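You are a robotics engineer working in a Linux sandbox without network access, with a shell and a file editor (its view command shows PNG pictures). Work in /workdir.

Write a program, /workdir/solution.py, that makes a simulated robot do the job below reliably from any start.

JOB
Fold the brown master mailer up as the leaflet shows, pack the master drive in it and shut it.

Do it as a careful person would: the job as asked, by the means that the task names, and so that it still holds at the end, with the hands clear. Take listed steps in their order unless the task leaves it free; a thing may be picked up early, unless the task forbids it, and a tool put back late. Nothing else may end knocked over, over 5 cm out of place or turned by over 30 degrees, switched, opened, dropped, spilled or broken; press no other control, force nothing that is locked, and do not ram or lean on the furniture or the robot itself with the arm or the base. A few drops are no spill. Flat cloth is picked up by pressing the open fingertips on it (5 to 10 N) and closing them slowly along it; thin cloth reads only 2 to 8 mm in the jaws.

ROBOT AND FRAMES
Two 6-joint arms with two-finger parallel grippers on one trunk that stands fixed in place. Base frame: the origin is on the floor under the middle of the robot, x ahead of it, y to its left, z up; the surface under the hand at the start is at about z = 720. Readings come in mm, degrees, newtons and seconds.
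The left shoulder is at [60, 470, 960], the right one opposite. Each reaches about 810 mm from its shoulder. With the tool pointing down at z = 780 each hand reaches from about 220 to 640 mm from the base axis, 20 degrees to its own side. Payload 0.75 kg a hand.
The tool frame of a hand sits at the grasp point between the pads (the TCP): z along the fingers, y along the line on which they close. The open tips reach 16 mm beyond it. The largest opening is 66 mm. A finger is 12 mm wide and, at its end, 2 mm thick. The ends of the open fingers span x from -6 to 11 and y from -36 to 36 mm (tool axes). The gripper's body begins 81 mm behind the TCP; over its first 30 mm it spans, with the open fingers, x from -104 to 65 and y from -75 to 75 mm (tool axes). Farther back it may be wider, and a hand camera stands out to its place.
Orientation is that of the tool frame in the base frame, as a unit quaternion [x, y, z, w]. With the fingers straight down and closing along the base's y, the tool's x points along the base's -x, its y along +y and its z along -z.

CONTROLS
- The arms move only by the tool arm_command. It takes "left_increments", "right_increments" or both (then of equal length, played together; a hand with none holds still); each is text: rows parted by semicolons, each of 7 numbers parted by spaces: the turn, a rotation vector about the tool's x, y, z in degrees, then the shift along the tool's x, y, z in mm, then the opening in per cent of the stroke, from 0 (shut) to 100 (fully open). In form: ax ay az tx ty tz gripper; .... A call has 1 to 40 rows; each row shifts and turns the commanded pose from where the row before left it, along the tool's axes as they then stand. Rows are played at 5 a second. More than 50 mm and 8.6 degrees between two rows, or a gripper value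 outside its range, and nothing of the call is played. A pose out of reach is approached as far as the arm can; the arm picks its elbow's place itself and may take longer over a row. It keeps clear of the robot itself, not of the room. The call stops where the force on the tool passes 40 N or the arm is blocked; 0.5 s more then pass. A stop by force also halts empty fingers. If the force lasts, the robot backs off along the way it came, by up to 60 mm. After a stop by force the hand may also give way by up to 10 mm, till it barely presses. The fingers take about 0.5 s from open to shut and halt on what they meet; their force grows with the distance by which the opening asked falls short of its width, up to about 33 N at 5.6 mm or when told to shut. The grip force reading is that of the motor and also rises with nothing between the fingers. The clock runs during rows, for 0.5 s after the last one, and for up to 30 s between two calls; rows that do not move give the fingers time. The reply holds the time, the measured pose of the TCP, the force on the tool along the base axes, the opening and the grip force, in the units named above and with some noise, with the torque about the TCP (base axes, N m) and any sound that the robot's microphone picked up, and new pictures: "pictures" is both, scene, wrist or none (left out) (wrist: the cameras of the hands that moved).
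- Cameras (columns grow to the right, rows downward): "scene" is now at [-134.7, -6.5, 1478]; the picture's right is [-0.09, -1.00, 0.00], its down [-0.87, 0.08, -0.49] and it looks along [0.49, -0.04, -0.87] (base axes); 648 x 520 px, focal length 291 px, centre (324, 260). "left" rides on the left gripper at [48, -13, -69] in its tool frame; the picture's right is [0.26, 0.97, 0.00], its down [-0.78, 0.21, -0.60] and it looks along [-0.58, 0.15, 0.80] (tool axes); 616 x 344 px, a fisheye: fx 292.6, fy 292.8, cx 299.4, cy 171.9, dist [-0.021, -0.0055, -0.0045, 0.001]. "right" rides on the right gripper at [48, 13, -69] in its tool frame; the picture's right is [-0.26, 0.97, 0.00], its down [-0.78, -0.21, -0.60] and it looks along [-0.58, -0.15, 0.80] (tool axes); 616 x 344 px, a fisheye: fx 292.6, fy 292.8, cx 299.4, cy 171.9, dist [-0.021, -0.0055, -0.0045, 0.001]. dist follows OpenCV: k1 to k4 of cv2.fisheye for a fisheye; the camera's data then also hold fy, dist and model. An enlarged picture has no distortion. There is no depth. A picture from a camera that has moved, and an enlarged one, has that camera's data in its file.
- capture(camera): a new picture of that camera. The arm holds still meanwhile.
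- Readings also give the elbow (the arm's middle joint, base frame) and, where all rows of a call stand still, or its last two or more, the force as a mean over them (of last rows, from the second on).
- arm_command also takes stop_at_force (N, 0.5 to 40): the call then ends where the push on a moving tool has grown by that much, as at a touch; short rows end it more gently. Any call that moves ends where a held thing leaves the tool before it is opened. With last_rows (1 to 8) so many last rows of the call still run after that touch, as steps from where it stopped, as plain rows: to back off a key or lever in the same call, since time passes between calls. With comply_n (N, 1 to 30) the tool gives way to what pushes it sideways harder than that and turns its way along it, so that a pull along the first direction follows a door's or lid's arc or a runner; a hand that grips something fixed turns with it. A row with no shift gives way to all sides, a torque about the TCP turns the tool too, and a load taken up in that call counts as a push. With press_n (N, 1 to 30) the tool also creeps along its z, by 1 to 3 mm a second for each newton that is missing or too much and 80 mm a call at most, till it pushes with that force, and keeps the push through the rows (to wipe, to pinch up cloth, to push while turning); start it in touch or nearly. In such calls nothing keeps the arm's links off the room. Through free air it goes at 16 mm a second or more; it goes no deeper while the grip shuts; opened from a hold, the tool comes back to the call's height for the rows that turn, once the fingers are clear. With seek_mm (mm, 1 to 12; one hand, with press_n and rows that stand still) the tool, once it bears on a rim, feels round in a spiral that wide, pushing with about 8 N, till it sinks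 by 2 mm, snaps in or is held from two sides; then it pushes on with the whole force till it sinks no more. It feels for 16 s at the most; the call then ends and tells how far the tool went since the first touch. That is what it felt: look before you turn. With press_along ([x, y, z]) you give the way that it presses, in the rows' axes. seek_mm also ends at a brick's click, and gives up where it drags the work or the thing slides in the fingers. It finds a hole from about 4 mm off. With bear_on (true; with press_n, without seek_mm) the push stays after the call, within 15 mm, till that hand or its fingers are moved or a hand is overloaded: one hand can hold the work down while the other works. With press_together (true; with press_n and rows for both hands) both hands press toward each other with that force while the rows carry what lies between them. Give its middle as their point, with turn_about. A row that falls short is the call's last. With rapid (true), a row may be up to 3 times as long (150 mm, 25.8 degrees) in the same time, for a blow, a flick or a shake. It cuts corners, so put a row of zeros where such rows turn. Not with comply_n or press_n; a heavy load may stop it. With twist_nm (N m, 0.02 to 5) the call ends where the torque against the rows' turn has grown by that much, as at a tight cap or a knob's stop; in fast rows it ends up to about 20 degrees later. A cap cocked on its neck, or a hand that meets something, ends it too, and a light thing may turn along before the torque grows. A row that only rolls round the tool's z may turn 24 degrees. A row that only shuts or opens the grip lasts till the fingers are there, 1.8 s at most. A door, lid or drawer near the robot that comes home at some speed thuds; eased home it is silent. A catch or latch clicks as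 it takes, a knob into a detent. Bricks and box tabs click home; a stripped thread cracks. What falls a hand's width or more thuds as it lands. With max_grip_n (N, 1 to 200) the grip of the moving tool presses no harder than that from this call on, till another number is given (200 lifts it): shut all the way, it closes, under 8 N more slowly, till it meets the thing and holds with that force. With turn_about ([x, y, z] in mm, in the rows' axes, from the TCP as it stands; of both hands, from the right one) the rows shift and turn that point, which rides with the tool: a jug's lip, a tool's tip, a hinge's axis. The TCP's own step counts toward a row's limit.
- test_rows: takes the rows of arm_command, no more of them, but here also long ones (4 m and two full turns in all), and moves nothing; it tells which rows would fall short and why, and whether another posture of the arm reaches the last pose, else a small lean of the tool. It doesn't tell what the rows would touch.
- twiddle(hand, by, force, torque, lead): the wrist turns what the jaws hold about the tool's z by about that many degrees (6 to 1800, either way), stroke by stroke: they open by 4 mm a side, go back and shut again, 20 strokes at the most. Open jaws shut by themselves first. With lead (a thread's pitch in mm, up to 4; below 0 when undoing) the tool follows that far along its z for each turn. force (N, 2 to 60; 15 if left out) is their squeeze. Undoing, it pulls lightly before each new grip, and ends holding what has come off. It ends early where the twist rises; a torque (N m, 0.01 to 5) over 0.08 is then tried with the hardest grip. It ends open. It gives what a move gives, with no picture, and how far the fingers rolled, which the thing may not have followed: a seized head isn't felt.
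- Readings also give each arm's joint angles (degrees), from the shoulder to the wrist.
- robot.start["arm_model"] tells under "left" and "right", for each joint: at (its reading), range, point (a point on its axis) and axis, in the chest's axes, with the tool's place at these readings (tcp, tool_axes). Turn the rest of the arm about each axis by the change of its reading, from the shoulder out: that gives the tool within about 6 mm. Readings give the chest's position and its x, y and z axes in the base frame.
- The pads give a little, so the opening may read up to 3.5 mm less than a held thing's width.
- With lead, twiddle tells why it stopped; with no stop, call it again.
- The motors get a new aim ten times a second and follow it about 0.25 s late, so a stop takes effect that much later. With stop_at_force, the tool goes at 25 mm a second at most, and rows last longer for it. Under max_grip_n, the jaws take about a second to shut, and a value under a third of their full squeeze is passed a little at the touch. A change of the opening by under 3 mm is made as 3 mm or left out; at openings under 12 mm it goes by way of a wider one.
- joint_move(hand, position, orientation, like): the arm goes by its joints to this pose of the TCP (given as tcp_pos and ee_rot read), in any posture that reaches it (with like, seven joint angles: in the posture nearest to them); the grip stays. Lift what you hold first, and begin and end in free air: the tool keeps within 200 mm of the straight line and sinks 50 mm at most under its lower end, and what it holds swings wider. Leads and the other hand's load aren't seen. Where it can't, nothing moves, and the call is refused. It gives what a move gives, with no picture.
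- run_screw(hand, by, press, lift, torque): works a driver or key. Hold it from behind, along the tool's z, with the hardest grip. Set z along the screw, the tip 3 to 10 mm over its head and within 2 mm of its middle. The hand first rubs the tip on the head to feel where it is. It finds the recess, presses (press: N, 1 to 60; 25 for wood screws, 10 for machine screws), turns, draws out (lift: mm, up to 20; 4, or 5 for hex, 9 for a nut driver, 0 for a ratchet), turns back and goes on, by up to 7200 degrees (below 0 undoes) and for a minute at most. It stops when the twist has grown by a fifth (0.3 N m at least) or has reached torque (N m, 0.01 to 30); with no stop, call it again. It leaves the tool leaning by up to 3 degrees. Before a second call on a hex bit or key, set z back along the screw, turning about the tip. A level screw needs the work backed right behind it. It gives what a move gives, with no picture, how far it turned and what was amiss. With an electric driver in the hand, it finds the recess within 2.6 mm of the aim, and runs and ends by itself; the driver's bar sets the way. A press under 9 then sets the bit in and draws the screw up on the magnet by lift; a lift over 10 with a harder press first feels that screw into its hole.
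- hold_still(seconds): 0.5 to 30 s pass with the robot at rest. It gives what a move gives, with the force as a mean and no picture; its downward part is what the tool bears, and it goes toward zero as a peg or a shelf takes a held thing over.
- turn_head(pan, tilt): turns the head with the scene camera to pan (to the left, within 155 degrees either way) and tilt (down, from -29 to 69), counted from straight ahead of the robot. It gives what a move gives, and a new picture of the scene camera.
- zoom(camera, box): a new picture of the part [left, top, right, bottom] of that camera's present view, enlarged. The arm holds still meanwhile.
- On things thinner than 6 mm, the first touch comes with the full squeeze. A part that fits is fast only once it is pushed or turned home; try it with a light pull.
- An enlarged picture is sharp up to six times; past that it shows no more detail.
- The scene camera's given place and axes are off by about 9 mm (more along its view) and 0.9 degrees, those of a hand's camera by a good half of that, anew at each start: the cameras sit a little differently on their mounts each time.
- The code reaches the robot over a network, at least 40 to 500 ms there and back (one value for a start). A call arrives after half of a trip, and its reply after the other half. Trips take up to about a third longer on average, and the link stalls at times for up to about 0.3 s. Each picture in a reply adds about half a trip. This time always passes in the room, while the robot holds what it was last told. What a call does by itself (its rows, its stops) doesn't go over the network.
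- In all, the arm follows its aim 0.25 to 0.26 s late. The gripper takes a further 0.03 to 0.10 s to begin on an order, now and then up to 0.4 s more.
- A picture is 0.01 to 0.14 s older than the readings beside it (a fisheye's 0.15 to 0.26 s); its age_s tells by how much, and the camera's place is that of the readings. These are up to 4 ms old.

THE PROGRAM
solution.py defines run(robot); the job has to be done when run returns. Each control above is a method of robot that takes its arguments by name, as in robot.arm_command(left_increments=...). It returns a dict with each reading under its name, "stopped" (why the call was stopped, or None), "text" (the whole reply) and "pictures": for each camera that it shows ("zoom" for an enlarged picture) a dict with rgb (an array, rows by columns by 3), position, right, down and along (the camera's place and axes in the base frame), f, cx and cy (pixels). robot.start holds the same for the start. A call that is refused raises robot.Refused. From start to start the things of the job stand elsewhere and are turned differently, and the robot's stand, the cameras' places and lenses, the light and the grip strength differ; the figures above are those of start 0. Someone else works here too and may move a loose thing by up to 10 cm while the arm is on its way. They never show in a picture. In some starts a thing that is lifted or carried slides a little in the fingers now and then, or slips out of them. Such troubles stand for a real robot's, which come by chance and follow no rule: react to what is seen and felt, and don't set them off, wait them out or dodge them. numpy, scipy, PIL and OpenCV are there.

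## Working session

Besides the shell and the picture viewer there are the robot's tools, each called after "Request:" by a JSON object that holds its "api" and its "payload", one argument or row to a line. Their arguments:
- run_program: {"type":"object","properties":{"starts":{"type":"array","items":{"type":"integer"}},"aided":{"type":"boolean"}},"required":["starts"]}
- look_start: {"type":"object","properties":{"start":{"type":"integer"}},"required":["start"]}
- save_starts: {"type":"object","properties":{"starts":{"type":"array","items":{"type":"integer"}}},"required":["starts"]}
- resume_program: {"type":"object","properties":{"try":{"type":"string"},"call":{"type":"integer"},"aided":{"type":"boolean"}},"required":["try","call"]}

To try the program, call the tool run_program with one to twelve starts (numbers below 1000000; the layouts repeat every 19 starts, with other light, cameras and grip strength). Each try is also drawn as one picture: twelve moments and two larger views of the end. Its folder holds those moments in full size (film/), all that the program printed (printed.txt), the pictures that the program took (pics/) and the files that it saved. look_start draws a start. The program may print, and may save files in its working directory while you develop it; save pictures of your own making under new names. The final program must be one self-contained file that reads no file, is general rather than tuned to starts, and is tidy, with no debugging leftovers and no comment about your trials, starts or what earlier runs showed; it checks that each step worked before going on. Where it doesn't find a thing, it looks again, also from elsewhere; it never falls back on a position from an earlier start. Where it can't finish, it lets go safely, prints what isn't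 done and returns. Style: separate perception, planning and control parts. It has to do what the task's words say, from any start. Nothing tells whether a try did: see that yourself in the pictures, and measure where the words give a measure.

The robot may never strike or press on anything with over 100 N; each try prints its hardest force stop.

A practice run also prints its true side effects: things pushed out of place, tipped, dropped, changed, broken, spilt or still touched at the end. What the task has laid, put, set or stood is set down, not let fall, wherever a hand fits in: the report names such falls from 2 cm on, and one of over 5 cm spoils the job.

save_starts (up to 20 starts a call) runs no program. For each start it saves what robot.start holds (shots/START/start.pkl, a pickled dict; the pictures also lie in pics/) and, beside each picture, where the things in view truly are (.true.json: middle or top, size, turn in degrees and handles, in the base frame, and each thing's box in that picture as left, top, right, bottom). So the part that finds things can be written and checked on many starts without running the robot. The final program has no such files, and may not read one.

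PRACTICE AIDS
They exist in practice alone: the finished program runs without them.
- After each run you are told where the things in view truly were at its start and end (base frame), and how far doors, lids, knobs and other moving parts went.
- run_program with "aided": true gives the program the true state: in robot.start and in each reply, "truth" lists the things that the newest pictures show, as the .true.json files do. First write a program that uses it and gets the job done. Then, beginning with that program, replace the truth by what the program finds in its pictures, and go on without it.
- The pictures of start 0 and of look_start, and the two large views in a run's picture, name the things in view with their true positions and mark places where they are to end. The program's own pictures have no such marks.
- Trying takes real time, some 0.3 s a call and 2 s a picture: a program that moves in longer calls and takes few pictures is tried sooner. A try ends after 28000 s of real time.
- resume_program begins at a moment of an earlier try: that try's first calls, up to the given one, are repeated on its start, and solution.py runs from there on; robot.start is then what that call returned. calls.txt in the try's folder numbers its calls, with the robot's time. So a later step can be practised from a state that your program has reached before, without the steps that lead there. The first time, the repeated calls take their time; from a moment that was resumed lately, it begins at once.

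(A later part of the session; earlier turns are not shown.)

```bash
cd /workdir; cat src/f_rig.py; sed -n 1,290p src/g_job.py
```

```text
# ======================================================================
# Control: the arms
# ======================================================================


class Arm:
    """Turns waypoints into rows, making up for the joints' offsets, sag, friction and softness."""

    def __init__(self, side, reading):
        self.name = HAND[side]
        self.nominal = Kinematics(reading["arm_model"][self.name], reading["chest position"][2] * UP)
        self.model = self.nominal
        self.rub = np.zeros(6)
        self.take_over(reading, STROKE)

    def joints(self, reading):
        pose = frame(Rotation.from_quat(reading[self.name + "_ee_rot"]).as_matrix(), reading[self.name + "_tcp_pos"])
        return self.nominal.solve(pose, np.array(reading[self.name + "_joint angles"])[JOINTS])[0]

    def take_over(self, reading, gap):
        """Go on from where the arm has come to rest; its commanded pose is not known."""
        self.q, self.command = self.joints(reading), None
        self.way = Way(self.model.chain(self.q)[0] @ shift(*TIP), gap)

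    def correct(self, offsets):
        self.model = self.nominal.corrected(offsets)
        self.way.pose = self.model.chain(self.q)[0] @ shift(*self.way.contact)

    def solids(self, reading):
        """Convex parts that cover the hand and the forearm."""
        pose, _, points = self.model.chain(self.joints(reading))
        forearm = np.vstack([points[j] + block(*[(-40, 40)] * 3) for j in (2, 4)])
        return [apply(pose, part) for part in hand_solids(reading[self.name + "_opening"])] + [forearm]

    def spread(self, ways, speed):
        """Fill in waypoints, one for each row."""
        filled, last = [], self.way
        for goal in ways:
            length = max(np.linalg.norm(goal.tip - last.tip), np.linalg.norm(goal.tcp[:3, 3] - last.tcp[:3, 3]) / 2)
            angle = np.linalg.norm(rotvec(last.pose[:3, :3].T @ goal.pose[:3, :3]))
            count = int(np.ceil(max(5 * length / speed, angle / 6.5, np.linalg.norm(goal.force - last.force) / 3,
                                    abs(goal.gap - last.gap) / 22, 0.5)))
            filled += [last.towards(goal, (i + 1) / count) for i in range(count)]
            last = goal
        return filled

    def swing(self, goal):
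        """Waypoints of a move by the joints, for big turns of the wrist."""
        q, fits = self.model.posture(goal.tcp)
        require(fits, f"the {self.name} hand cannot reach {goal.tip.round()}")
        ways = []
        for part in steps(0, 1, 6 / max(6, np.abs(q - self.q).max()))[1:]:
            between = self.way.but().towards(goal, part)
            between.pose = self.model.chain(self.q + (q - self.q) * part)[0] @ shift(*between.contact)
            ways.append(between)
        return ways

    def postures(self, ways):
        q = self.q
        for goal in ways:
            q, fits = self.model.follow(goal.tcp, q)
            require(fits, f"the {self.name} hand cannot reach {goal.tip.round()}")
            yield goal, q

    def rows(self, postures):
        rows = []
        for goal, q in postures:
            self.rub = np.clip(self.rub + (q - self.q) / 0.08, -1, 1)
            sag, band = self.model.droop(q)
            aim = self.nominal.chain(q - sag + band * self.rub + self.model.give(q, goal.force, goal.contact))[0]
            step = inverse(self.command) @ aim
            twist, move = at_most(rotvec(step[:3, :3]), 8.5), at_most(step[:3, 3], 49.5)
            rows.append([*twist, *move, np.clip(100 * goal.gap / STROKE, 0, 100)])
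            self.q, self.way, self.command = q, goal, self.command @ frame(spin(twist), move)
        return [" ".join(f"{value:.4f}" for value in row) for row in rows]


class Rig:
    """Both arms. Waypoints are given in a work frame, mostly the mailer's."""

    def __init__(self, robot):
        self.robot, self.reading = robot, robot.start
        self.arms = {side: Arm(side, robot.start) for side in HAND}
        self.work = np.eye(4)
        self.clicked = False

    def anchor(self, side):
        """Make the commanded pose known, by a joint move to where the hand is."""
        arm = self.arms[side]
        pose = arm.nominal.chain(self.joints(side))[0]
        self.reading = self.robot.joint_move(
            hand=arm.name, position=pose[:3, 3].tolist(), like=self.reading[arm.name + "_joint angles"],
            orientation=Rotation.from_matrix(pose[:3, :3]).as_quat().tolist())
        arm.command = pose

    def joints(self, side):
        return self.arms[side].joints(self.reading)

    def solids(self):
        return [part for arm in self.arms.values() for part in arm.solids(self.reading)]

    def way(self, side):
        return self.arms[side].way.seen_from(inverse(self.work))

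    def tip(self, side):
        arm = self.arms[side]
        return apply(inverse(self.work) @ arm.model.chain(self.joints(side))[0], arm.way.contact)

    def opening(self, side):
        return self.reading[HAND[side] + "_opening"]

    def heard_click(self):
        """Whether something has clicked since this was last asked."""
        clicked, self.clicked = self.clicked, False
        return clicked

    def wait(self, seconds):
        self.reading = self.robot.hold_still(seconds=seconds)

    def local(self, ways):
        return [w.seen_from(inverse(self.work)) for w in ways]

    def spread(self, side, ways, speed):
        return self.local(self.arms[side].spread([w.seen_from(self.work) for w in ways], speed))

    def go(self, side, *ways, speed=120):
        self.together({side: ways}, speed)

    def swing(self, goals):
        """Move by the joints, through free air."""
        self.together({side: self.local(self.arms[side].swing(goal.seen_from(self.work)))
                       for side, goal in goals.items()}, 200)

    def together(self, paths, speed=120):
        """Move along waypoints. Nothing moves unless all of them are within reach."""
        paths = {side: self.arms[side].spread([w.seen_from(self.work) for w in ways], speed)
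                 for side, ways in paths.items()}
        count = max(map(len, paths.values()))
        paths = {side: list(self.arms[side].postures(ways + ways[-1:] * (count - len(ways))))
                 for side, ways in paths.items()}
        done = short_rows = 0
        while done < count:
            played, short = self.play({side: ways[done:done + 40] for side, ways in paths.items()})
            done, short_rows = done + played, short_rows + short
            require(short_rows < 5, "an arm cannot follow its path")

    def play(self, paths):
        """One call. Gives the number of rows played, and whether the last of them fell short."""
        for side in paths:
            if self.arms[side].command is None:
                self.anchor(side)
        rows = {HAND[side] + "_increments": "; ".join(self.arms[side].rows(ways)) for side, ways in paths.items()}
        self.reading = self.robot.arm_command(pictures="none", **rows)
        self.clicked |= "click" in self.reading["text"]
        short, stop = re.search(r"out of reach.*?row (\d+)", self.reading["text"]), self.reading["stopped"]
        for side in HAND if stop else paths if short else ():
            arm = self.arms[side]
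            arm.take_over(self.reading, self.opening(side) if arm.way.gap else 0.0)
        if stop:
            raise (Slip if "left the tool" in stop else Trouble)(f"a move was stopped ({stop})")
        return (int(short.group(1)), True) if short else (max(map(len, paths.values())), False)


# ======================================================================
# Control: the job
# ======================================================================


class Job:
    """Each step starts from what the camera shows and ends with a check, so that it can be tried again."""

    TRIES = 3

    def __init__(self, robot):
        self.rig = Rig(robot)
        self.eyes = Eyes(robot, self.rig.solids)
        self.mishaps = Trouble, robot.Refused
        self.calibration = None
        self.place = None  # where the mailer is being worked on
        self.grip = None  # the hand that steadies the box, and the wall that it holds
        self.locked = set()  # the sides whose tabs have clicked

    def steps(self):
        return [
            ("finding the mailer and the hands", self.get_bearings),
            ("laying the blank out", self.lay_out),
            ("raising the back wall", self.back_wall),
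            ("raising the front wall", self.front_wall),
            ("folding the left ears in", lambda: self.ears(LEFT)),
            ("folding the right ears in", lambda: self.ears(RIGHT)),
            ("rolling the right side wall in", lambda: self.side_wall(RIGHT)),
            ("rolling the left side wall in", lambda: self.side_wall(LEFT)),
            ("folding the left wing", lambda: self.wing(LEFT)),
            ("folding the right wing", lambda: self.wing(RIGHT)),
            ("folding the tuck flap", self.tuck),
            ("packing the drive", self.pack),
            ("shutting the lid", self.shut),
        ]

    def attempt(self, name, step):
        for tried in range(self.TRIES):
            try:
                if tried and self.place is not None:
                    self.look()
                self.bring_back()
                step()
                return True
            except self.mishaps as trouble:
                print(f"{name}: {trouble}")
                self.free_hands()
        return False

    # ---- Shared moves

    def look(self):
        self.eyes.look()
        self.rig.work = self.eyes.pose

    def look_again(self):
        """Just before a touch: the mailer has to be where it was."""
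        before = self.eyes.pose
        self.look()
        require(near(before, self.eyes.pose, 15, 8), "the mailer has moved")

    def angle(self, name):
        return self.eyes.angles[name]

    @property
    def lid(self):
        """The lid's angle from upright."""
        return self.angle("back") + self.angle("lid") - 90

    @property
    def models(self):
        return {side: arm.model for side, arm in self.rig.arms.items()}

    def withdraw(self, *sides):
        self.rig.swing({side: out_of_sight(side).seen_from(inverse(self.rig.work)) for side in sides or HAND})

    def free_hands(self):
        """From anywhere: stop pressing, let go, draw back along the fingers and move away."""
        rig = self.rig
        self.grip, rig.work = None, BENCH

        def draw_back(side):
            here, opening = rig.way(side).but(), rig.opening(side)
            loose = here.but(gap=min(STROKE, max(here.gap, opening + 24))) if opening > 1 else here
            rig.go(side, here, loose, loose, speed=60)
            rig.go(side, loose.but(back=50), speed=60)

        def rise(side):
            here = rig.way(side)
            rig.go(side, here.but(by=(side * max(0, 150 - side * here.tip[0]), 0, max(0, 150 - here.tip[2]))))

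        for side, move in itertools.product(HAND, (draw_back, rise, self.withdraw)):
            try:
                move(side)
            except self.mishaps as trouble:
                print(f"clearing the {HAND[side]} hand: {trouble}")

    def hold(self, spot, side, force):
        self.rig.go(side, spot.but(by=18 * UP))
        self.rig.go(side, spot, spot.pressing(force), speed=30)

    def unhold(self, side):
        here = self.rig.way(side)
        self.rig.go(side, here.but(), here.but(by=5 * UP), here.but(by=20 * UP))

    def steady(self, side, wall="front"):
        """Have the box held by a wall."""
        rig = self.rig
        if self.grip == (side, wall):
            return
        self.let_go()
        far, close, grip = wall_grip(side, wall)
        rig.swing({side: far, -side: parked(-side)})
        self.look_again()
        rig.go(side, close, grip, grip.but(gap=0), grip.but(gap=0), grip.but(gap=0).pressing(5), speed=80)
        self.grip = side, wall
        require(rig.opening(side) > 1, "the fingers missed the wall")
        self.look()

    def let_go(self):
        if self.grip:
            side = self.grip[0]
            here = self.rig.way(side).but()
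            far, close, grip = wall_grip(*self.grip)
            self.grip = None
            self.rig.go(side, here, here.but(gap=36), here.but(gap=36),
                        *[here.but(by=spot.tip - grip.tip, gap=36) for spot in (close, far)])

    def slide(self, goal, *sides):
        """Slide the mailer to another place on the table, with the hands as they are on it."""
        held = {side: [self.rig.way(side).but()] for side in sides}
        self.rig.work = goal
        self.rig.together(held, speed=45)
        self.eyes.pose = self.place = goal
        if self.grip:
            self.rig.go(self.grip[0], self.rig.way(self.grip[0]).pressing(5))

    def bring_back(self):
        """If the mailer has been pushed well off its place, slide it back by its flat side flaps or by a wall."""
        if self.place is None or near(self.place, self.eyes.pose, 25, 8):
            return
        self.let_go()
        self.withdraw()
        if self.angle(("outer", RIGHT)) < 20:
            self.drag(self.place)
        else:
            side = LEFT if self.eyes.pose[1, 3] > self.place[1, 3] - 30 else RIGHT
            self.steady(side, "side" if side in self.locked else "front")
            self.slide(self.place, side)
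            self.let_go()
        self.withdraw()
        self.look()
        require(near(self.place, self.eyes.pose, 25, 8), "the mailer is not back in its place")

    # ---- Finding and laying out

    def get_bearings(self):
        rig, eyes = self.rig, self.eyes
        rig.work = np.eye(4)
        self.withdraw()
        eyes.survey()
        self.calibration = Calibration({side: arm.nominal for side, arm in rig.arms.items()}, eyes.camera.pose)
        for spots in zip(*map(showing_fingers, HAND)):
            rig.swing(dict(zip(HAND, spots)))
            view = eyes.picture((spots[0].tip + spots[1].tip) / 2 + 15 * UP, 175)
            self.calibration.sights += [(side, rig.joints(side), view) for side in HAND]
        self.withdraw()
        self.calibration.fit(26)
        self.calibrate()
        eyes.note_surroundings()

    def calibrate(self):
        fit = self.calibration
        require(fit.fit(7) >= 5, "the fingertips are not clearly seen")
        for side, arm in self.rig.arms.items():
            arm.correct(fit.offsets(fit.x, side))
        self.eyes.move_camera(fit.camera_move(fit.x))
        self.look()

    def lay_out(self):
        """Put the drive aside if it is in the way, and slide the blank to where both hands can fold it."""
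        rig, eyes = self.rig, self.eyes
        self.look()
        goal = flat_place(eyes.pose)
        if not is_aside(eyes.find_drive(), eyes.pose, goal):
            self.carry_drive(place_aside(eyes.pose, goal, eyes.crowding))
            require(is_aside(eyes.find_drive(), eyes.pose, goal), "the drive is still in the way")
            self.look()
        self.drag(goal)
        self.feel_card({LEFT: on_card(LEFT, -98, 168, 36), RIGHT: on_card(RIGHT, 60, 150, 38, -10, 90)})
        rig.together({side: [rig.way(side).but(), rig.way(side).but(by=60 * UP)] for side in HAND})
        self.calibrate()
        self.place = goal

    def feel_card(self, spots):
        """Press on the flat card, which also tells how high the fingertips truly are."""
        rig = self.rig
        rig.swing({side: spot.but(by=70 * UP) for side, spot in spots.items()})
        self.look_again()
        rig.together({side: [spot.but(by=15 * UP)] for side, spot in spots.items()})
        rig.together({side: [spot, spot.pressing(8), spot.pressing(8)] for side, spot in spots.items()}, speed=30)
        self.calibration.touches += [(side, rig.joints(side), TABLE_Z + CARD - 1) for side in spots]

    def drag(self, goal):
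        rig, eyes = self.rig, self.eyes
        for _ in range(3):
            paths = plan_drag(self.models, eyes.pose, goal, self.angle("back") < 20)
            self.feel_card({side: path[0].seen_from(inverse(rig.work)) for side, path in paths.items()})
            rig.work = np.eye(4)
            self.drag_along(paths)
            eyes.pose = goal
            self.look()
            if near(goal, eyes.pose, 8, 3):
                break
        require(near(goal, eyes.pose, 16, 6), "the blank does not follow the fingers")

    def drag_along(self, paths):
        """Fingertips that press on a thing take it along their paths, ease off and rise."""
        rig = self.rig
        paths = {side: [spot.but(by=(rig.tip(side)[2] - spot.tip[2]) * UP) for spot in path]
                 for side, path in paths.items()}
        rig.together({side: dragging(path, 9) for side, path in paths.items()}, speed=60)
        rig.together({side: [path[-1].pressing(force) for force in (6, 4, 2, 1, 0)] + [path[-1].but(by=5 * UP)]
                      for side, path in paths.items()}, speed=20)
        rig.together({side: [path[-1].but(by=70 * UP)] for side, path in paths.items()})

    def nudge_drive(self, drive):
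        rig = self.rig
        path = plan_nudge(self.models[RIGHT], drive, self.eyes.crowding)
        rig.swing({RIGHT: path[0].but(by=90 * UP)})
        self.check_drive(drive, 12)
        self.hold(path[0], RIGHT, 8)
        self.drag_along({RIGHT: path})
        self.withdraw(RIGHT)

    def check_drive(self, drive, within):
        """Just before a touch: the drive has to be where it was."""
        seen = self.eyes.drive_near(drive)
        require(seen is not None and near(drive, seen, within, within + 1), "the drive has moved")

    def carry_drive(self, goal, route=()):
        """Carry the drive to a goal, low over the table; `route` holds the shifts from the goal to pass on the way."""
        rig, eyes = self.rig, self.eyes
        rig.work = np.eye(4)
        drive = eyes.find_drive()
        if not 250 < drive[0, 3] < 535:
            self.nudge_drive(drive)
            drive = eyes.find_drive()
        pick, path, place = plan_carry(self.models[RIGHT], drive, goal, route, eyes.crowding,
                                       np.vstack(mailer_solids(eyes.pose, eyes.angles)))
        rig.swing({RIGHT: pick.but(by=110 * UP)})
        rig.go(RIGHT, pick.but(by=45 * UP))
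        self.check_drive(drive, 4)
        self.grip_drive(pick)
        try:
            self.set_down(path, place)
        except self.mishaps:
            if self.holds_drive():
                self.set_down([rig.way(RIGHT).but(by=20 * UP), pick.but(by=(WALL + 32) * UP), path[0]], pick)
            raise
        self.withdraw(RIGHT)

    def grip_drive(self, pick):
        """The jaws are barely wider than the drive: where a finger lands on it, try a little to either side."""
        rig = self.rig
        for aside in (0, 5, -5):
            spot = pick.but(by=aside * pick.pose[:3, 1])
            rig.go(RIGHT, spot.but(by=28 * UP), spot, speed=60)
            if rig.tip(RIGHT)[2] < spot.tip[2] + 4:
                rig.go(RIGHT, spot.but(gap=0), spot.but(gap=0))
                break
        require(self.holds_drive(), "the fingers missed the drive")

    def holds_drive(self):
        return 46 < self.rig.opening(RIGHT) < 57 and self.rig.way(RIGHT).gap == 0

    def set_down(self, path, place):
        rig = self.rig
        rig.go(RIGHT, *[spot.but(gap=0) for spot in path], speed=100)
        require(self.holds_drive(), "the drive has slipped out of the fingers")
        rig.go(RIGHT, place.but(gap=0), place.but(gap=0).pressing(4), speed=20)
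        rig.go(RIGHT, *[place.but(by=z * UP, gap=gap) for z, gap in ((0, 62), (0, 62), (25, 62), (62, 50), (105, 50))],
               speed=80)

    # ---- Folding the tray

    def back_wall(self):
        rig, eyes = self.rig, self.eyes
```

```bash
cd /workdir; sed -n 290,580p src/g_job.py
```

```text
        rig, eyes = self.rig, self.eyes
        holder = on_card(RIGHT, 62, -23, 41, -8, 87)
        if self.angle("back") < 20:
            self.pry_wing()
            rig.go(LEFT, beside_wing(10, 25), *round_to_wing())
            self.unhold(RIGHT)
            self.hold(holder, RIGHT, 16)
            self.look()
            rig.go(LEFT, under_wing(-122, 3), under_wing(-96, 3), speed=40)
            pinch = wing_pinch(4, 3)
            rig.go(LEFT, *[rig.way(LEFT).towards(pinch, part) for part in steps(0.125, 1, 0.125)], pinch, pinch)
        else:
            pinch = wing_pinch(self.angle("back"), self.angle("lid"))
            rig.swing({LEFT: pinch.but(back=60, gap=STROKE), RIGHT: holder.but(by=(30, -20, 90))})
            self.look_again()
            self.hold(holder, RIGHT, 16)
            rig.go(LEFT, pinch.but(gap=STROKE), pinch, pinch, speed=60)
        require(rig.opening(LEFT) > 1, "the fingers missed the wing")
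        eyes.expect({"back": 47, "lid": 5, WING: 30})
        rig.go(LEFT, *[wing_pinch(angle, push=2) for angle in steps(self.angle("back") + 8, 85, 7)],
               *[wing_pinch(angle, 0) for angle in steps(80, 50, 10)], speed=70)
        self.unhold(RIGHT)
        self.look()
        self.slide(folding_place(self.place, eyes.crowding), LEFT, RIGHT)
        self.look()
        self.crease_back()
        self.crease_front()

    def pry_wing(self):
        rig = self.rig
        holder = on_card(RIGHT, 58, 170, 42, -15, 90)
        rig.swing({LEFT: beside_wing(8, 100), RIGHT: holder.but(by=100 * UP)})
        self.look_again()
        self.hold(holder, RIGHT, 19)
        self.look()
        holder = rig.way(RIGHT)
        for _ in range(3):
            if self.angle(WING) >= 18:
                break
            rig.go(LEFT, beside_wing(7, 40), beside_wing(7, 15))
            rig.go(LEFT, beside_wing(7, 0), beside_wing(7, -1).pressing(5), speed=25)
            floor = rig.tip(LEFT)[2]
            first = prying(floor, 32, 0.5)
            self.eyes.expect({WING: 32})
            for path in (first + [first[-1].but(), beside_wing(3, 16), beside_wing(5, floor + 2)],
                         prying(floor, 54, 2)):
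                path = rig.spread(LEFT, path, 18)
                rig.together({LEFT: path, RIGHT: [holder.but(force=holder.force - spot.force * (0.6, 0.6, 0))
                                                  for spot in path]})
            rig.go(LEFT, rig.way(LEFT).but(), beside_wing(14, 30))
            self.look()
        require(self.angle(WING) >= 18, "the wing does not lift")

    def crease_back(self):
        """Fold the back wall well past upright, so that it springs back to upright, and straighten the lid on it."""
        rig = self.rig
        self.hold(on_card(RIGHT, 106, -86, 42, -15), RIGHT, 20)
        self.eyes.expect({"back": 82, "lid": -3, WING: 2, (EAR[BACK], LEFT): -12, (EAR[BACK], RIGHT): -12})
        rig.go(LEFT, *[wing_pinch(angle, 8, push=3.5) for angle in steps(60, 155, 7)], speed=70)
        rig.wait(8)
        rig.go(LEFT, *[wing_pinch(angle, 0) for angle in steps(155, 92, 10)],
               *[wing_pinch(92, -angle, 0, angle / 9) for angle in steps(0, 42, 7)], wing_pinch(92, -8, 0), speed=70)
        self.unhold(RIGHT)
        require(rig.opening(LEFT) > 1, "the wing slipped out of the fingers")
        self.look()

    def crease_front(self):
        """Tip the blank over the pinned front wall, which then stands off the table for a finger to get under."""
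        rig = self.rig
        self.hold(on_card(RIGHT, 63, -73, 44, -18), RIGHT, 20)
        self.eyes.expect({"front": 20})
        rig.go(LEFT, *[tipped_forward(angle, 3) for angle in steps(0, 60, 6)], speed=60)
        rig.wait(2)
        rig.go(LEFT, *[tipped_forward(angle) for angle in steps(60, 22, 8)], speed=80)
        rig.go(LEFT, tipped_forward(22).but(gap=40), tipped_forward(22).but(gap=40, back=50))
        here = rig.way(RIGHT)
        rig.go(RIGHT, here.but(), here.but(by=14 * UP), speed=12)
        rig.go(RIGHT, here.but(by=(10, 0, 50)), way(RIGHT, (135, -60, 70), 45, -10))
        self.look()
        require(self.angle("back") > 65, "the back wall does not stay up")
        require(self.angle("front") > 10, "the front wall does not lift")

    def front_wall(self):
        rig = self.rig
        holder = on_card(RIGHT, 110, 9, 40)
        rig.swing({LEFT: way(LEFT, (-100, -50, 130), 10, -10, -80, STROKE), RIGHT: holder.but(by=(25, -30, 66))})
        self.look_again()
        self.hold(holder, RIGHT, 20)
        self.look()
        self.eyes.expect({"front": 87, (EAR[FRONT], LEFT): -9, (EAR[FRONT], RIGHT): -9})
        rig.go(LEFT, before_front(110).but(by=(0, 10, 0)), before_front(75), before_front(5), speed=160)
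        rig.go(LEFT, *[front_push(angle, np.interp(angle, (8, 30, 120, 150), (0, 4, 6, 10)))
                       for angle in steps(8, 148, 8)], speed=40)
        rig.wait(8)
        rig.go(LEFT, *[front_push(angle, max(0, (angle - 90) / 9)) for angle in steps(145, 75, 10)],
               front_push(75).but(by=(0, -5, 60)), speed=60)
        self.unhold(RIGHT)
        rig.go(LEFT, rig.way(LEFT).but(by=(-170, 0, 30)), speed=200)
        self.look()
        self.eyes.measure_by_edge("front")
        require(self.angle("front") > 65, "the front wall does not stay up")

    def ears(self, side):
        rig, eyes = self.rig, self.eyes
        self.steady(-side)
        for end in (FRONT, BACK):
            name = EAR[end], side
            if end == FRONT:
                eyes.measure_by_edge(name)
            if self.angle(name) > 60:
                continue
            eyes.expect({name: 85, "back": min(self.angle("back"), 74 if end == BACK else 90)})
            rig.go(side, before_ear(side, end, 75), before_ear(side, end, 30), speed=150)
            last = ear_push(side, end, 168).but(force=(0, 3 * end, 0))
            rig.go(side, *[ear_push(side, end, angle) for angle in steps(-25, 160, 10)], last, last, last, speed=70)
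            rig.go(side, *[ear_push(side, end, angle) for angle in steps(160, 70, 15)],
                   ear_push(side, end, 70, 70, 45), way(side, (side * 160, 0, 85), 50))
            self.look()
            if end == FRONT:
                eyes.measure_by_edge(name)
            require(self.angle(name) > 60, f"the {EAR[end]} does not stay in")

    def side_wall(self, side):
        if side not in self.locked:
            self.steady(-side)
            if self.angle("back") < 80:
                self.right_back_wall(side)
            self.raise_side(side)
            self.rig.go(side, *side_roll(side), speed=28)
            if side == RIGHT:
                self.slide(TRAY_PLACE, LEFT, RIGHT)
            self.seat_tabs(side)
            self.look()
        require(side in self.locked, "the tabs have not clicked into their slots")
        require(self.angle(("outer", side)) > 70, "the side wall does not stay up")

    def raise_side(self, side):
        rig, creases = self.rig, [(name, side) for name in ("outer", "top", "inner")]
        if side == RIGHT and self.place is TRAY_PLACE:
            self.slide(folding_place(self.place, self.eyes.crowding), LEFT)
            self.look()
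        self.eyes.expect(dict.fromkeys(creases, 90))
        rig.go(side, at_flap(side, SIDE_EDGE + 12, 70), at_flap(side, SIDE_EDGE + 12, 9))
        if sum(map(self.angle, creases)) < 55:
            self.get_under_flap(side)
            rig.go(side, *side_sweep(side), speed=28)
        else:
            rig.go(side, *side_lift(side), speed=28)

    def right_back_wall(self, side):
        """Folding the ears has bent the back wall outward; it has to be upright before they are locked in."""
        rig, lid = self.rig, self.angle("lid")
        self.eyes.expect({"back": 88})
        rig.go(side, behind_lid(side, 85, lid, 160), behind_lid(side, 60, lid, 150), behind_lid(side, 60, lid),
               speed=150)
        rig.go(side, behind_lid(side, 80, lid), behind_lid(side, 95, lid), speed=50)
        rig.go(side, behind_lid(side, 80, lid), behind_lid(side, 80, lid, 170), speed=150)
        self.look()

    def get_under_flap(self, side):
        """The steadying hand tilts the box, so that a finger gets under the side flap."""
        rig = self.rig
        held = rig.way(-side)
        rig.go(-side, tilted(held, side, 0), tilted(held, side, 10), speed=30)
        rig.go(side, at_flap(side, SIDE_EDGE - 18, 9), speed=60)
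        rig.together({-side: rig.spread(-side, [tilted(held, side, 0), held], 12),
                      side: rig.spread(side, [at_flap(side, SIDE_EDGE - 20, 16)], 8)})

    def seat_tabs(self, side):
        """Pinch the double wall and rock the hand till the tabs click; if they do not, roll the flap in afresh."""
        rig = self.rig
        pinch = [side_pinch(side, gap, z, 6) for gap, z in ((40, 30), (28, 31), (16, 32), (0, 32), (0, 32))]
        afresh = [side_pinch(side, 40, 34, 6), side_pinch(side, 44, 47, 12), *side_roll(side), *pinch]
        for before, up, down in ((pinch, 12, -14), ([], 10, -18), (afresh, 12, -14), ([], 10, -18)):
            rig.go(side, *before, *[side_pinch(side, 0, 31, up)] * 2, *[side_pinch(side, 0, 30, down)] * 2, speed=22)
            if rig.heard_click():
                self.locked.add(side)
                break
        loose = rig.way(side).but(gap=30)
        rig.go(side, loose, loose, loose.but(back=60), loose.but(by=(side * 80, 0, 20), back=60), parked(side))

    # ---- The lid and the drive

    def wing(self, side):
        """Fold a wing by hand, then squeeze it flat against the lid so that it stays at a right angle."""
        rig, eyes, name = self.rig, self.eyes, ("wing", side)
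        self.steady(-side, "front" if side == LEFT else "side")
        if side == RIGHT:
            self.slide(LID_PLACE, LEFT)
            self.look()

        def at(u, gap, fold=0.0, back=0.0):
            return at_wing(side, eyes.angles, u, gap, fold).but(back=back)

        rig.swing({side: at(50, STROKE, back=60)})
        start = self.angle(name)
        if start < 46:
            eyes.expect({name: 57})
            rig.go(side, at(22, STROKE, start, 40), at(22, STROKE, start), at(22, 0, start), at(22, 0, start), speed=90)
            require(rig.opening(side) > 1, "the fingers missed the wing")
            rig.go(side, *[at(22, 0, angle) for angle in steps(start, 108, 8)], *[at(22, 0, 108)] * 8, speed=90)
            rig.go(side, *[at(22, 0, angle) for angle in steps(108, 60, 10)], at(22, 30, 60), at(22, 30, 60, 50),
                   at(55, 56, back=60))
            self.look()
        eyes.expect({name: 100})
        rig.go(side, at(45, 56))
        rig.go(side, at(10, 56), at(-14, 56), at(-22, 46), at(-24, 24), speed=40)
        try:
            rig.go(side, at(-24, 0), at(-24, 0))
        except Slip:  # a wing that gives way in the jaws can read as a thing that slips out
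            rig.go(side, at(-24, 0), at(-24, 0))
        rig.wait(2)
        rig.go(side, at(-24, 24), at(-20, 40), at(10, 46), at(55, 56, back=30), speed=60)
        self.look()
        require(self.angle(name) > 80, "the wing does not stay folded")

    def tuck(self):
        rig = self.rig
        self.steady(LEFT, "side")
        lid, tuck = self.lid, self.angle("tuck")
        out = tuck_lean(self.models[RIGHT], self.eyes.pose, lid, tuck)

        def folding(start, end, step):
            return [tuck_pinch(*blend([(0, *start), (1, *end)], part), out) for part in steps(0, 1, step)]

        astride, loose = tuck_pinch(lid, tuck, out, STROKE), tuck_pinch(-45, 68, out, 40)
        rig.swing({RIGHT: astride.but(by=(60, 0, 0), back=50)})
        rig.go(RIGHT, astride.but(back=40), astride, astride.but(gap=0), astride.but(gap=0), speed=80)
        require(rig.opening(RIGHT) > 1, "the fingers missed the tuck flap")
        self.eyes.expect({"lid": -43, "tuck": 67})
        rig.go(RIGHT, *folding((lid, tuck), (-80, 120), 0.08), speed=70)
        rig.wait(4)
        rig.go(RIGHT, *folding((-80, 120), (-45, 68), 0.2), loose, loose.but(back=60), speed=70)
        rig.go(RIGHT, loose.but(by=(110, -30, 20), back=60))
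        self.look()
        require(self.angle("tuck") > 48, "the tuck flap does not stay folded")

    def pack(self):
        eyes = self.eyes
        self.let_go()
        self.withdraw()
        self.look()
        if not eyes.drive_is_inside():
            self.carry_drive(eyes.pose @ shift(0, 1, CARD), OVER_THE_WALL)
            self.look()
            require(eyes.drive_is_inside(), "the drive is not in the box")

    def shut(self):
        """The right hand brings the lid down and tucks its flap in, while the left one backs the box."""
        rig, eyes = self.rig, self.eyes
        lid, tuck = min(self.lid, 25), self.angle("tuck")
        path = lowering_lid(lid, tuck)
        ready = path[0].but(by=18 * np.array([0, cosd(lid + tuck), sind(lid + tuck)]))
        rig.swing({RIGHT: ready.but(by=(130, -40, 10))})
        self.look_again()
        eyes.expect({"lid": 45, "tuck": 93})
        rig.go(RIGHT, ready.but(by=(70, 0, 10)), ready)
        rig.go(RIGHT, *path, speed=50)
        rig.swing({LEFT: behind_box(15, 90, -170)})
        self.look()
        eyes.expect({"lid": 90, "tuck": 90, ("wing", LEFT): 92, ("wing", RIGHT): 92})
        rig.go(LEFT, behind_box(26, 70, -100), behind_box(26, 30), behind_box(24, 10))
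        rig.go(LEFT, behind_box(12, 8), behind_box(12, 3), behind_box(12, 3).pressing(14), speed=25)
        rig.go(RIGHT, *[lid_span(*angles, force=(0, 4, -3)) for angles in [(52, 116)] * 5 + [(62, 116), (71, 114)]],
               speed=20)
        rig.go(RIGHT, on_lid(73, -4, 5), on_lid(80, 8, 7), on_lid(89, 10, 9), speed=20)
        rig.wait(4)
        rig.go(RIGHT, on_lid(90, 10).but(by=5 * UP), speed=20)
        here = rig.way(LEFT)
        rig.together({RIGHT: [on_lid(90, 10).but(by=70 * UP), on_lid(90, 0).but(by=(170, 0, 90))],
                      LEFT: [here.but(by=by) for by in ((0, 0, 0), (0, 15, 10), (0, 20, 80), (-170, 0, 110))]})
        self.withdraw()
        rig.wait(3)
        self.look()
        require(self.lid > 75 and eyes.top_is_even(), "the lid does not stay shut")


def run(robot):
    job = Job(robot)
    todo = job.steps()
    for done, (name, step) in enumerate(todo):
        if not job.attempt(name, step):
            print("Not done: " + ", ".join(name for name, _ in todo[done:]))
            return
    print("The mailer is folded, packed and shut.")
```

View /workdir/runs/053_start2005/film.png

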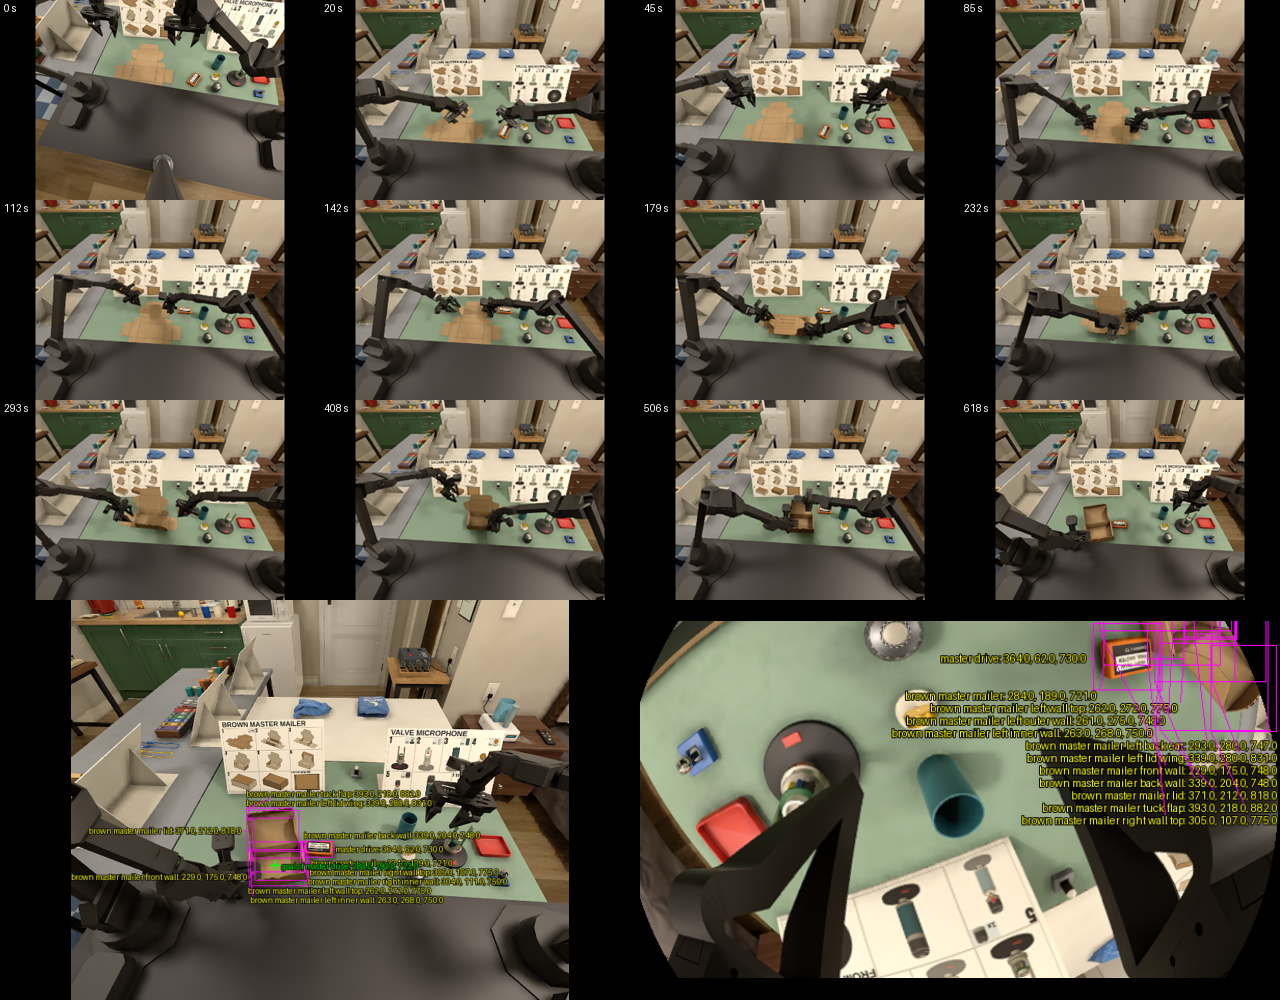

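```bash
cd /workdir; sed -n '255,400p' runs/053_start2005/calls.txt | cut -c1-260
```

```text
255 593.6 s arm_command
256 593.8 s zoom
257 594.1 s zoom
258 594.4 s zoom
259 594.8 s zoom
260 596.1 s arm_command
261 597.7 s arm_command
262 598.5 s arm_command
263 599.5 s arm_command
264 600.7 s arm_command
265 602.3 s arm_command
266 603.1 s arm_command
267 604.2 s arm_command
268 604.4 s zoom
269 605.4 s arm_command
270 610.3 s arm_command
271 610.4 s zoom
272 612.0 s arm_command
273 613.6 s arm_command
274 615.2 s arm_command
275 616.6 s arm_command
276 618.2 s arm_command
```

```bash
cd /workdir; cat > /tmp/mont.py <<'E'
import sys,cv2,numpy as np,glob
d=sys.argv[1]; ns=sys.argv[2:]
ims=[]
for n in ns:
    f=glob.glob(f"{d}/pics/{int(n):03d}_*.png")[0]
    im=cv2.resize(cv2.imread(f),(486,390)); cv2.putText(im,n,(5,25),0,0.8,(0,255,255),2); ims.append(im)
while len(ims)%4: ims.append(np.zeros_like(ims[0]))
cv2.imwrite('/tmp/m.png',np.vstack([np.hstack(ims[i:i+4]) for i in range(0,len(ims),4)]))
E
python3 /tmp/mont.py runs/053_start2005 254 257 258 259 260 263 275 277 278 279 280 282 290 291 294 302 303 304 305 314
```

```text
(no output)
```

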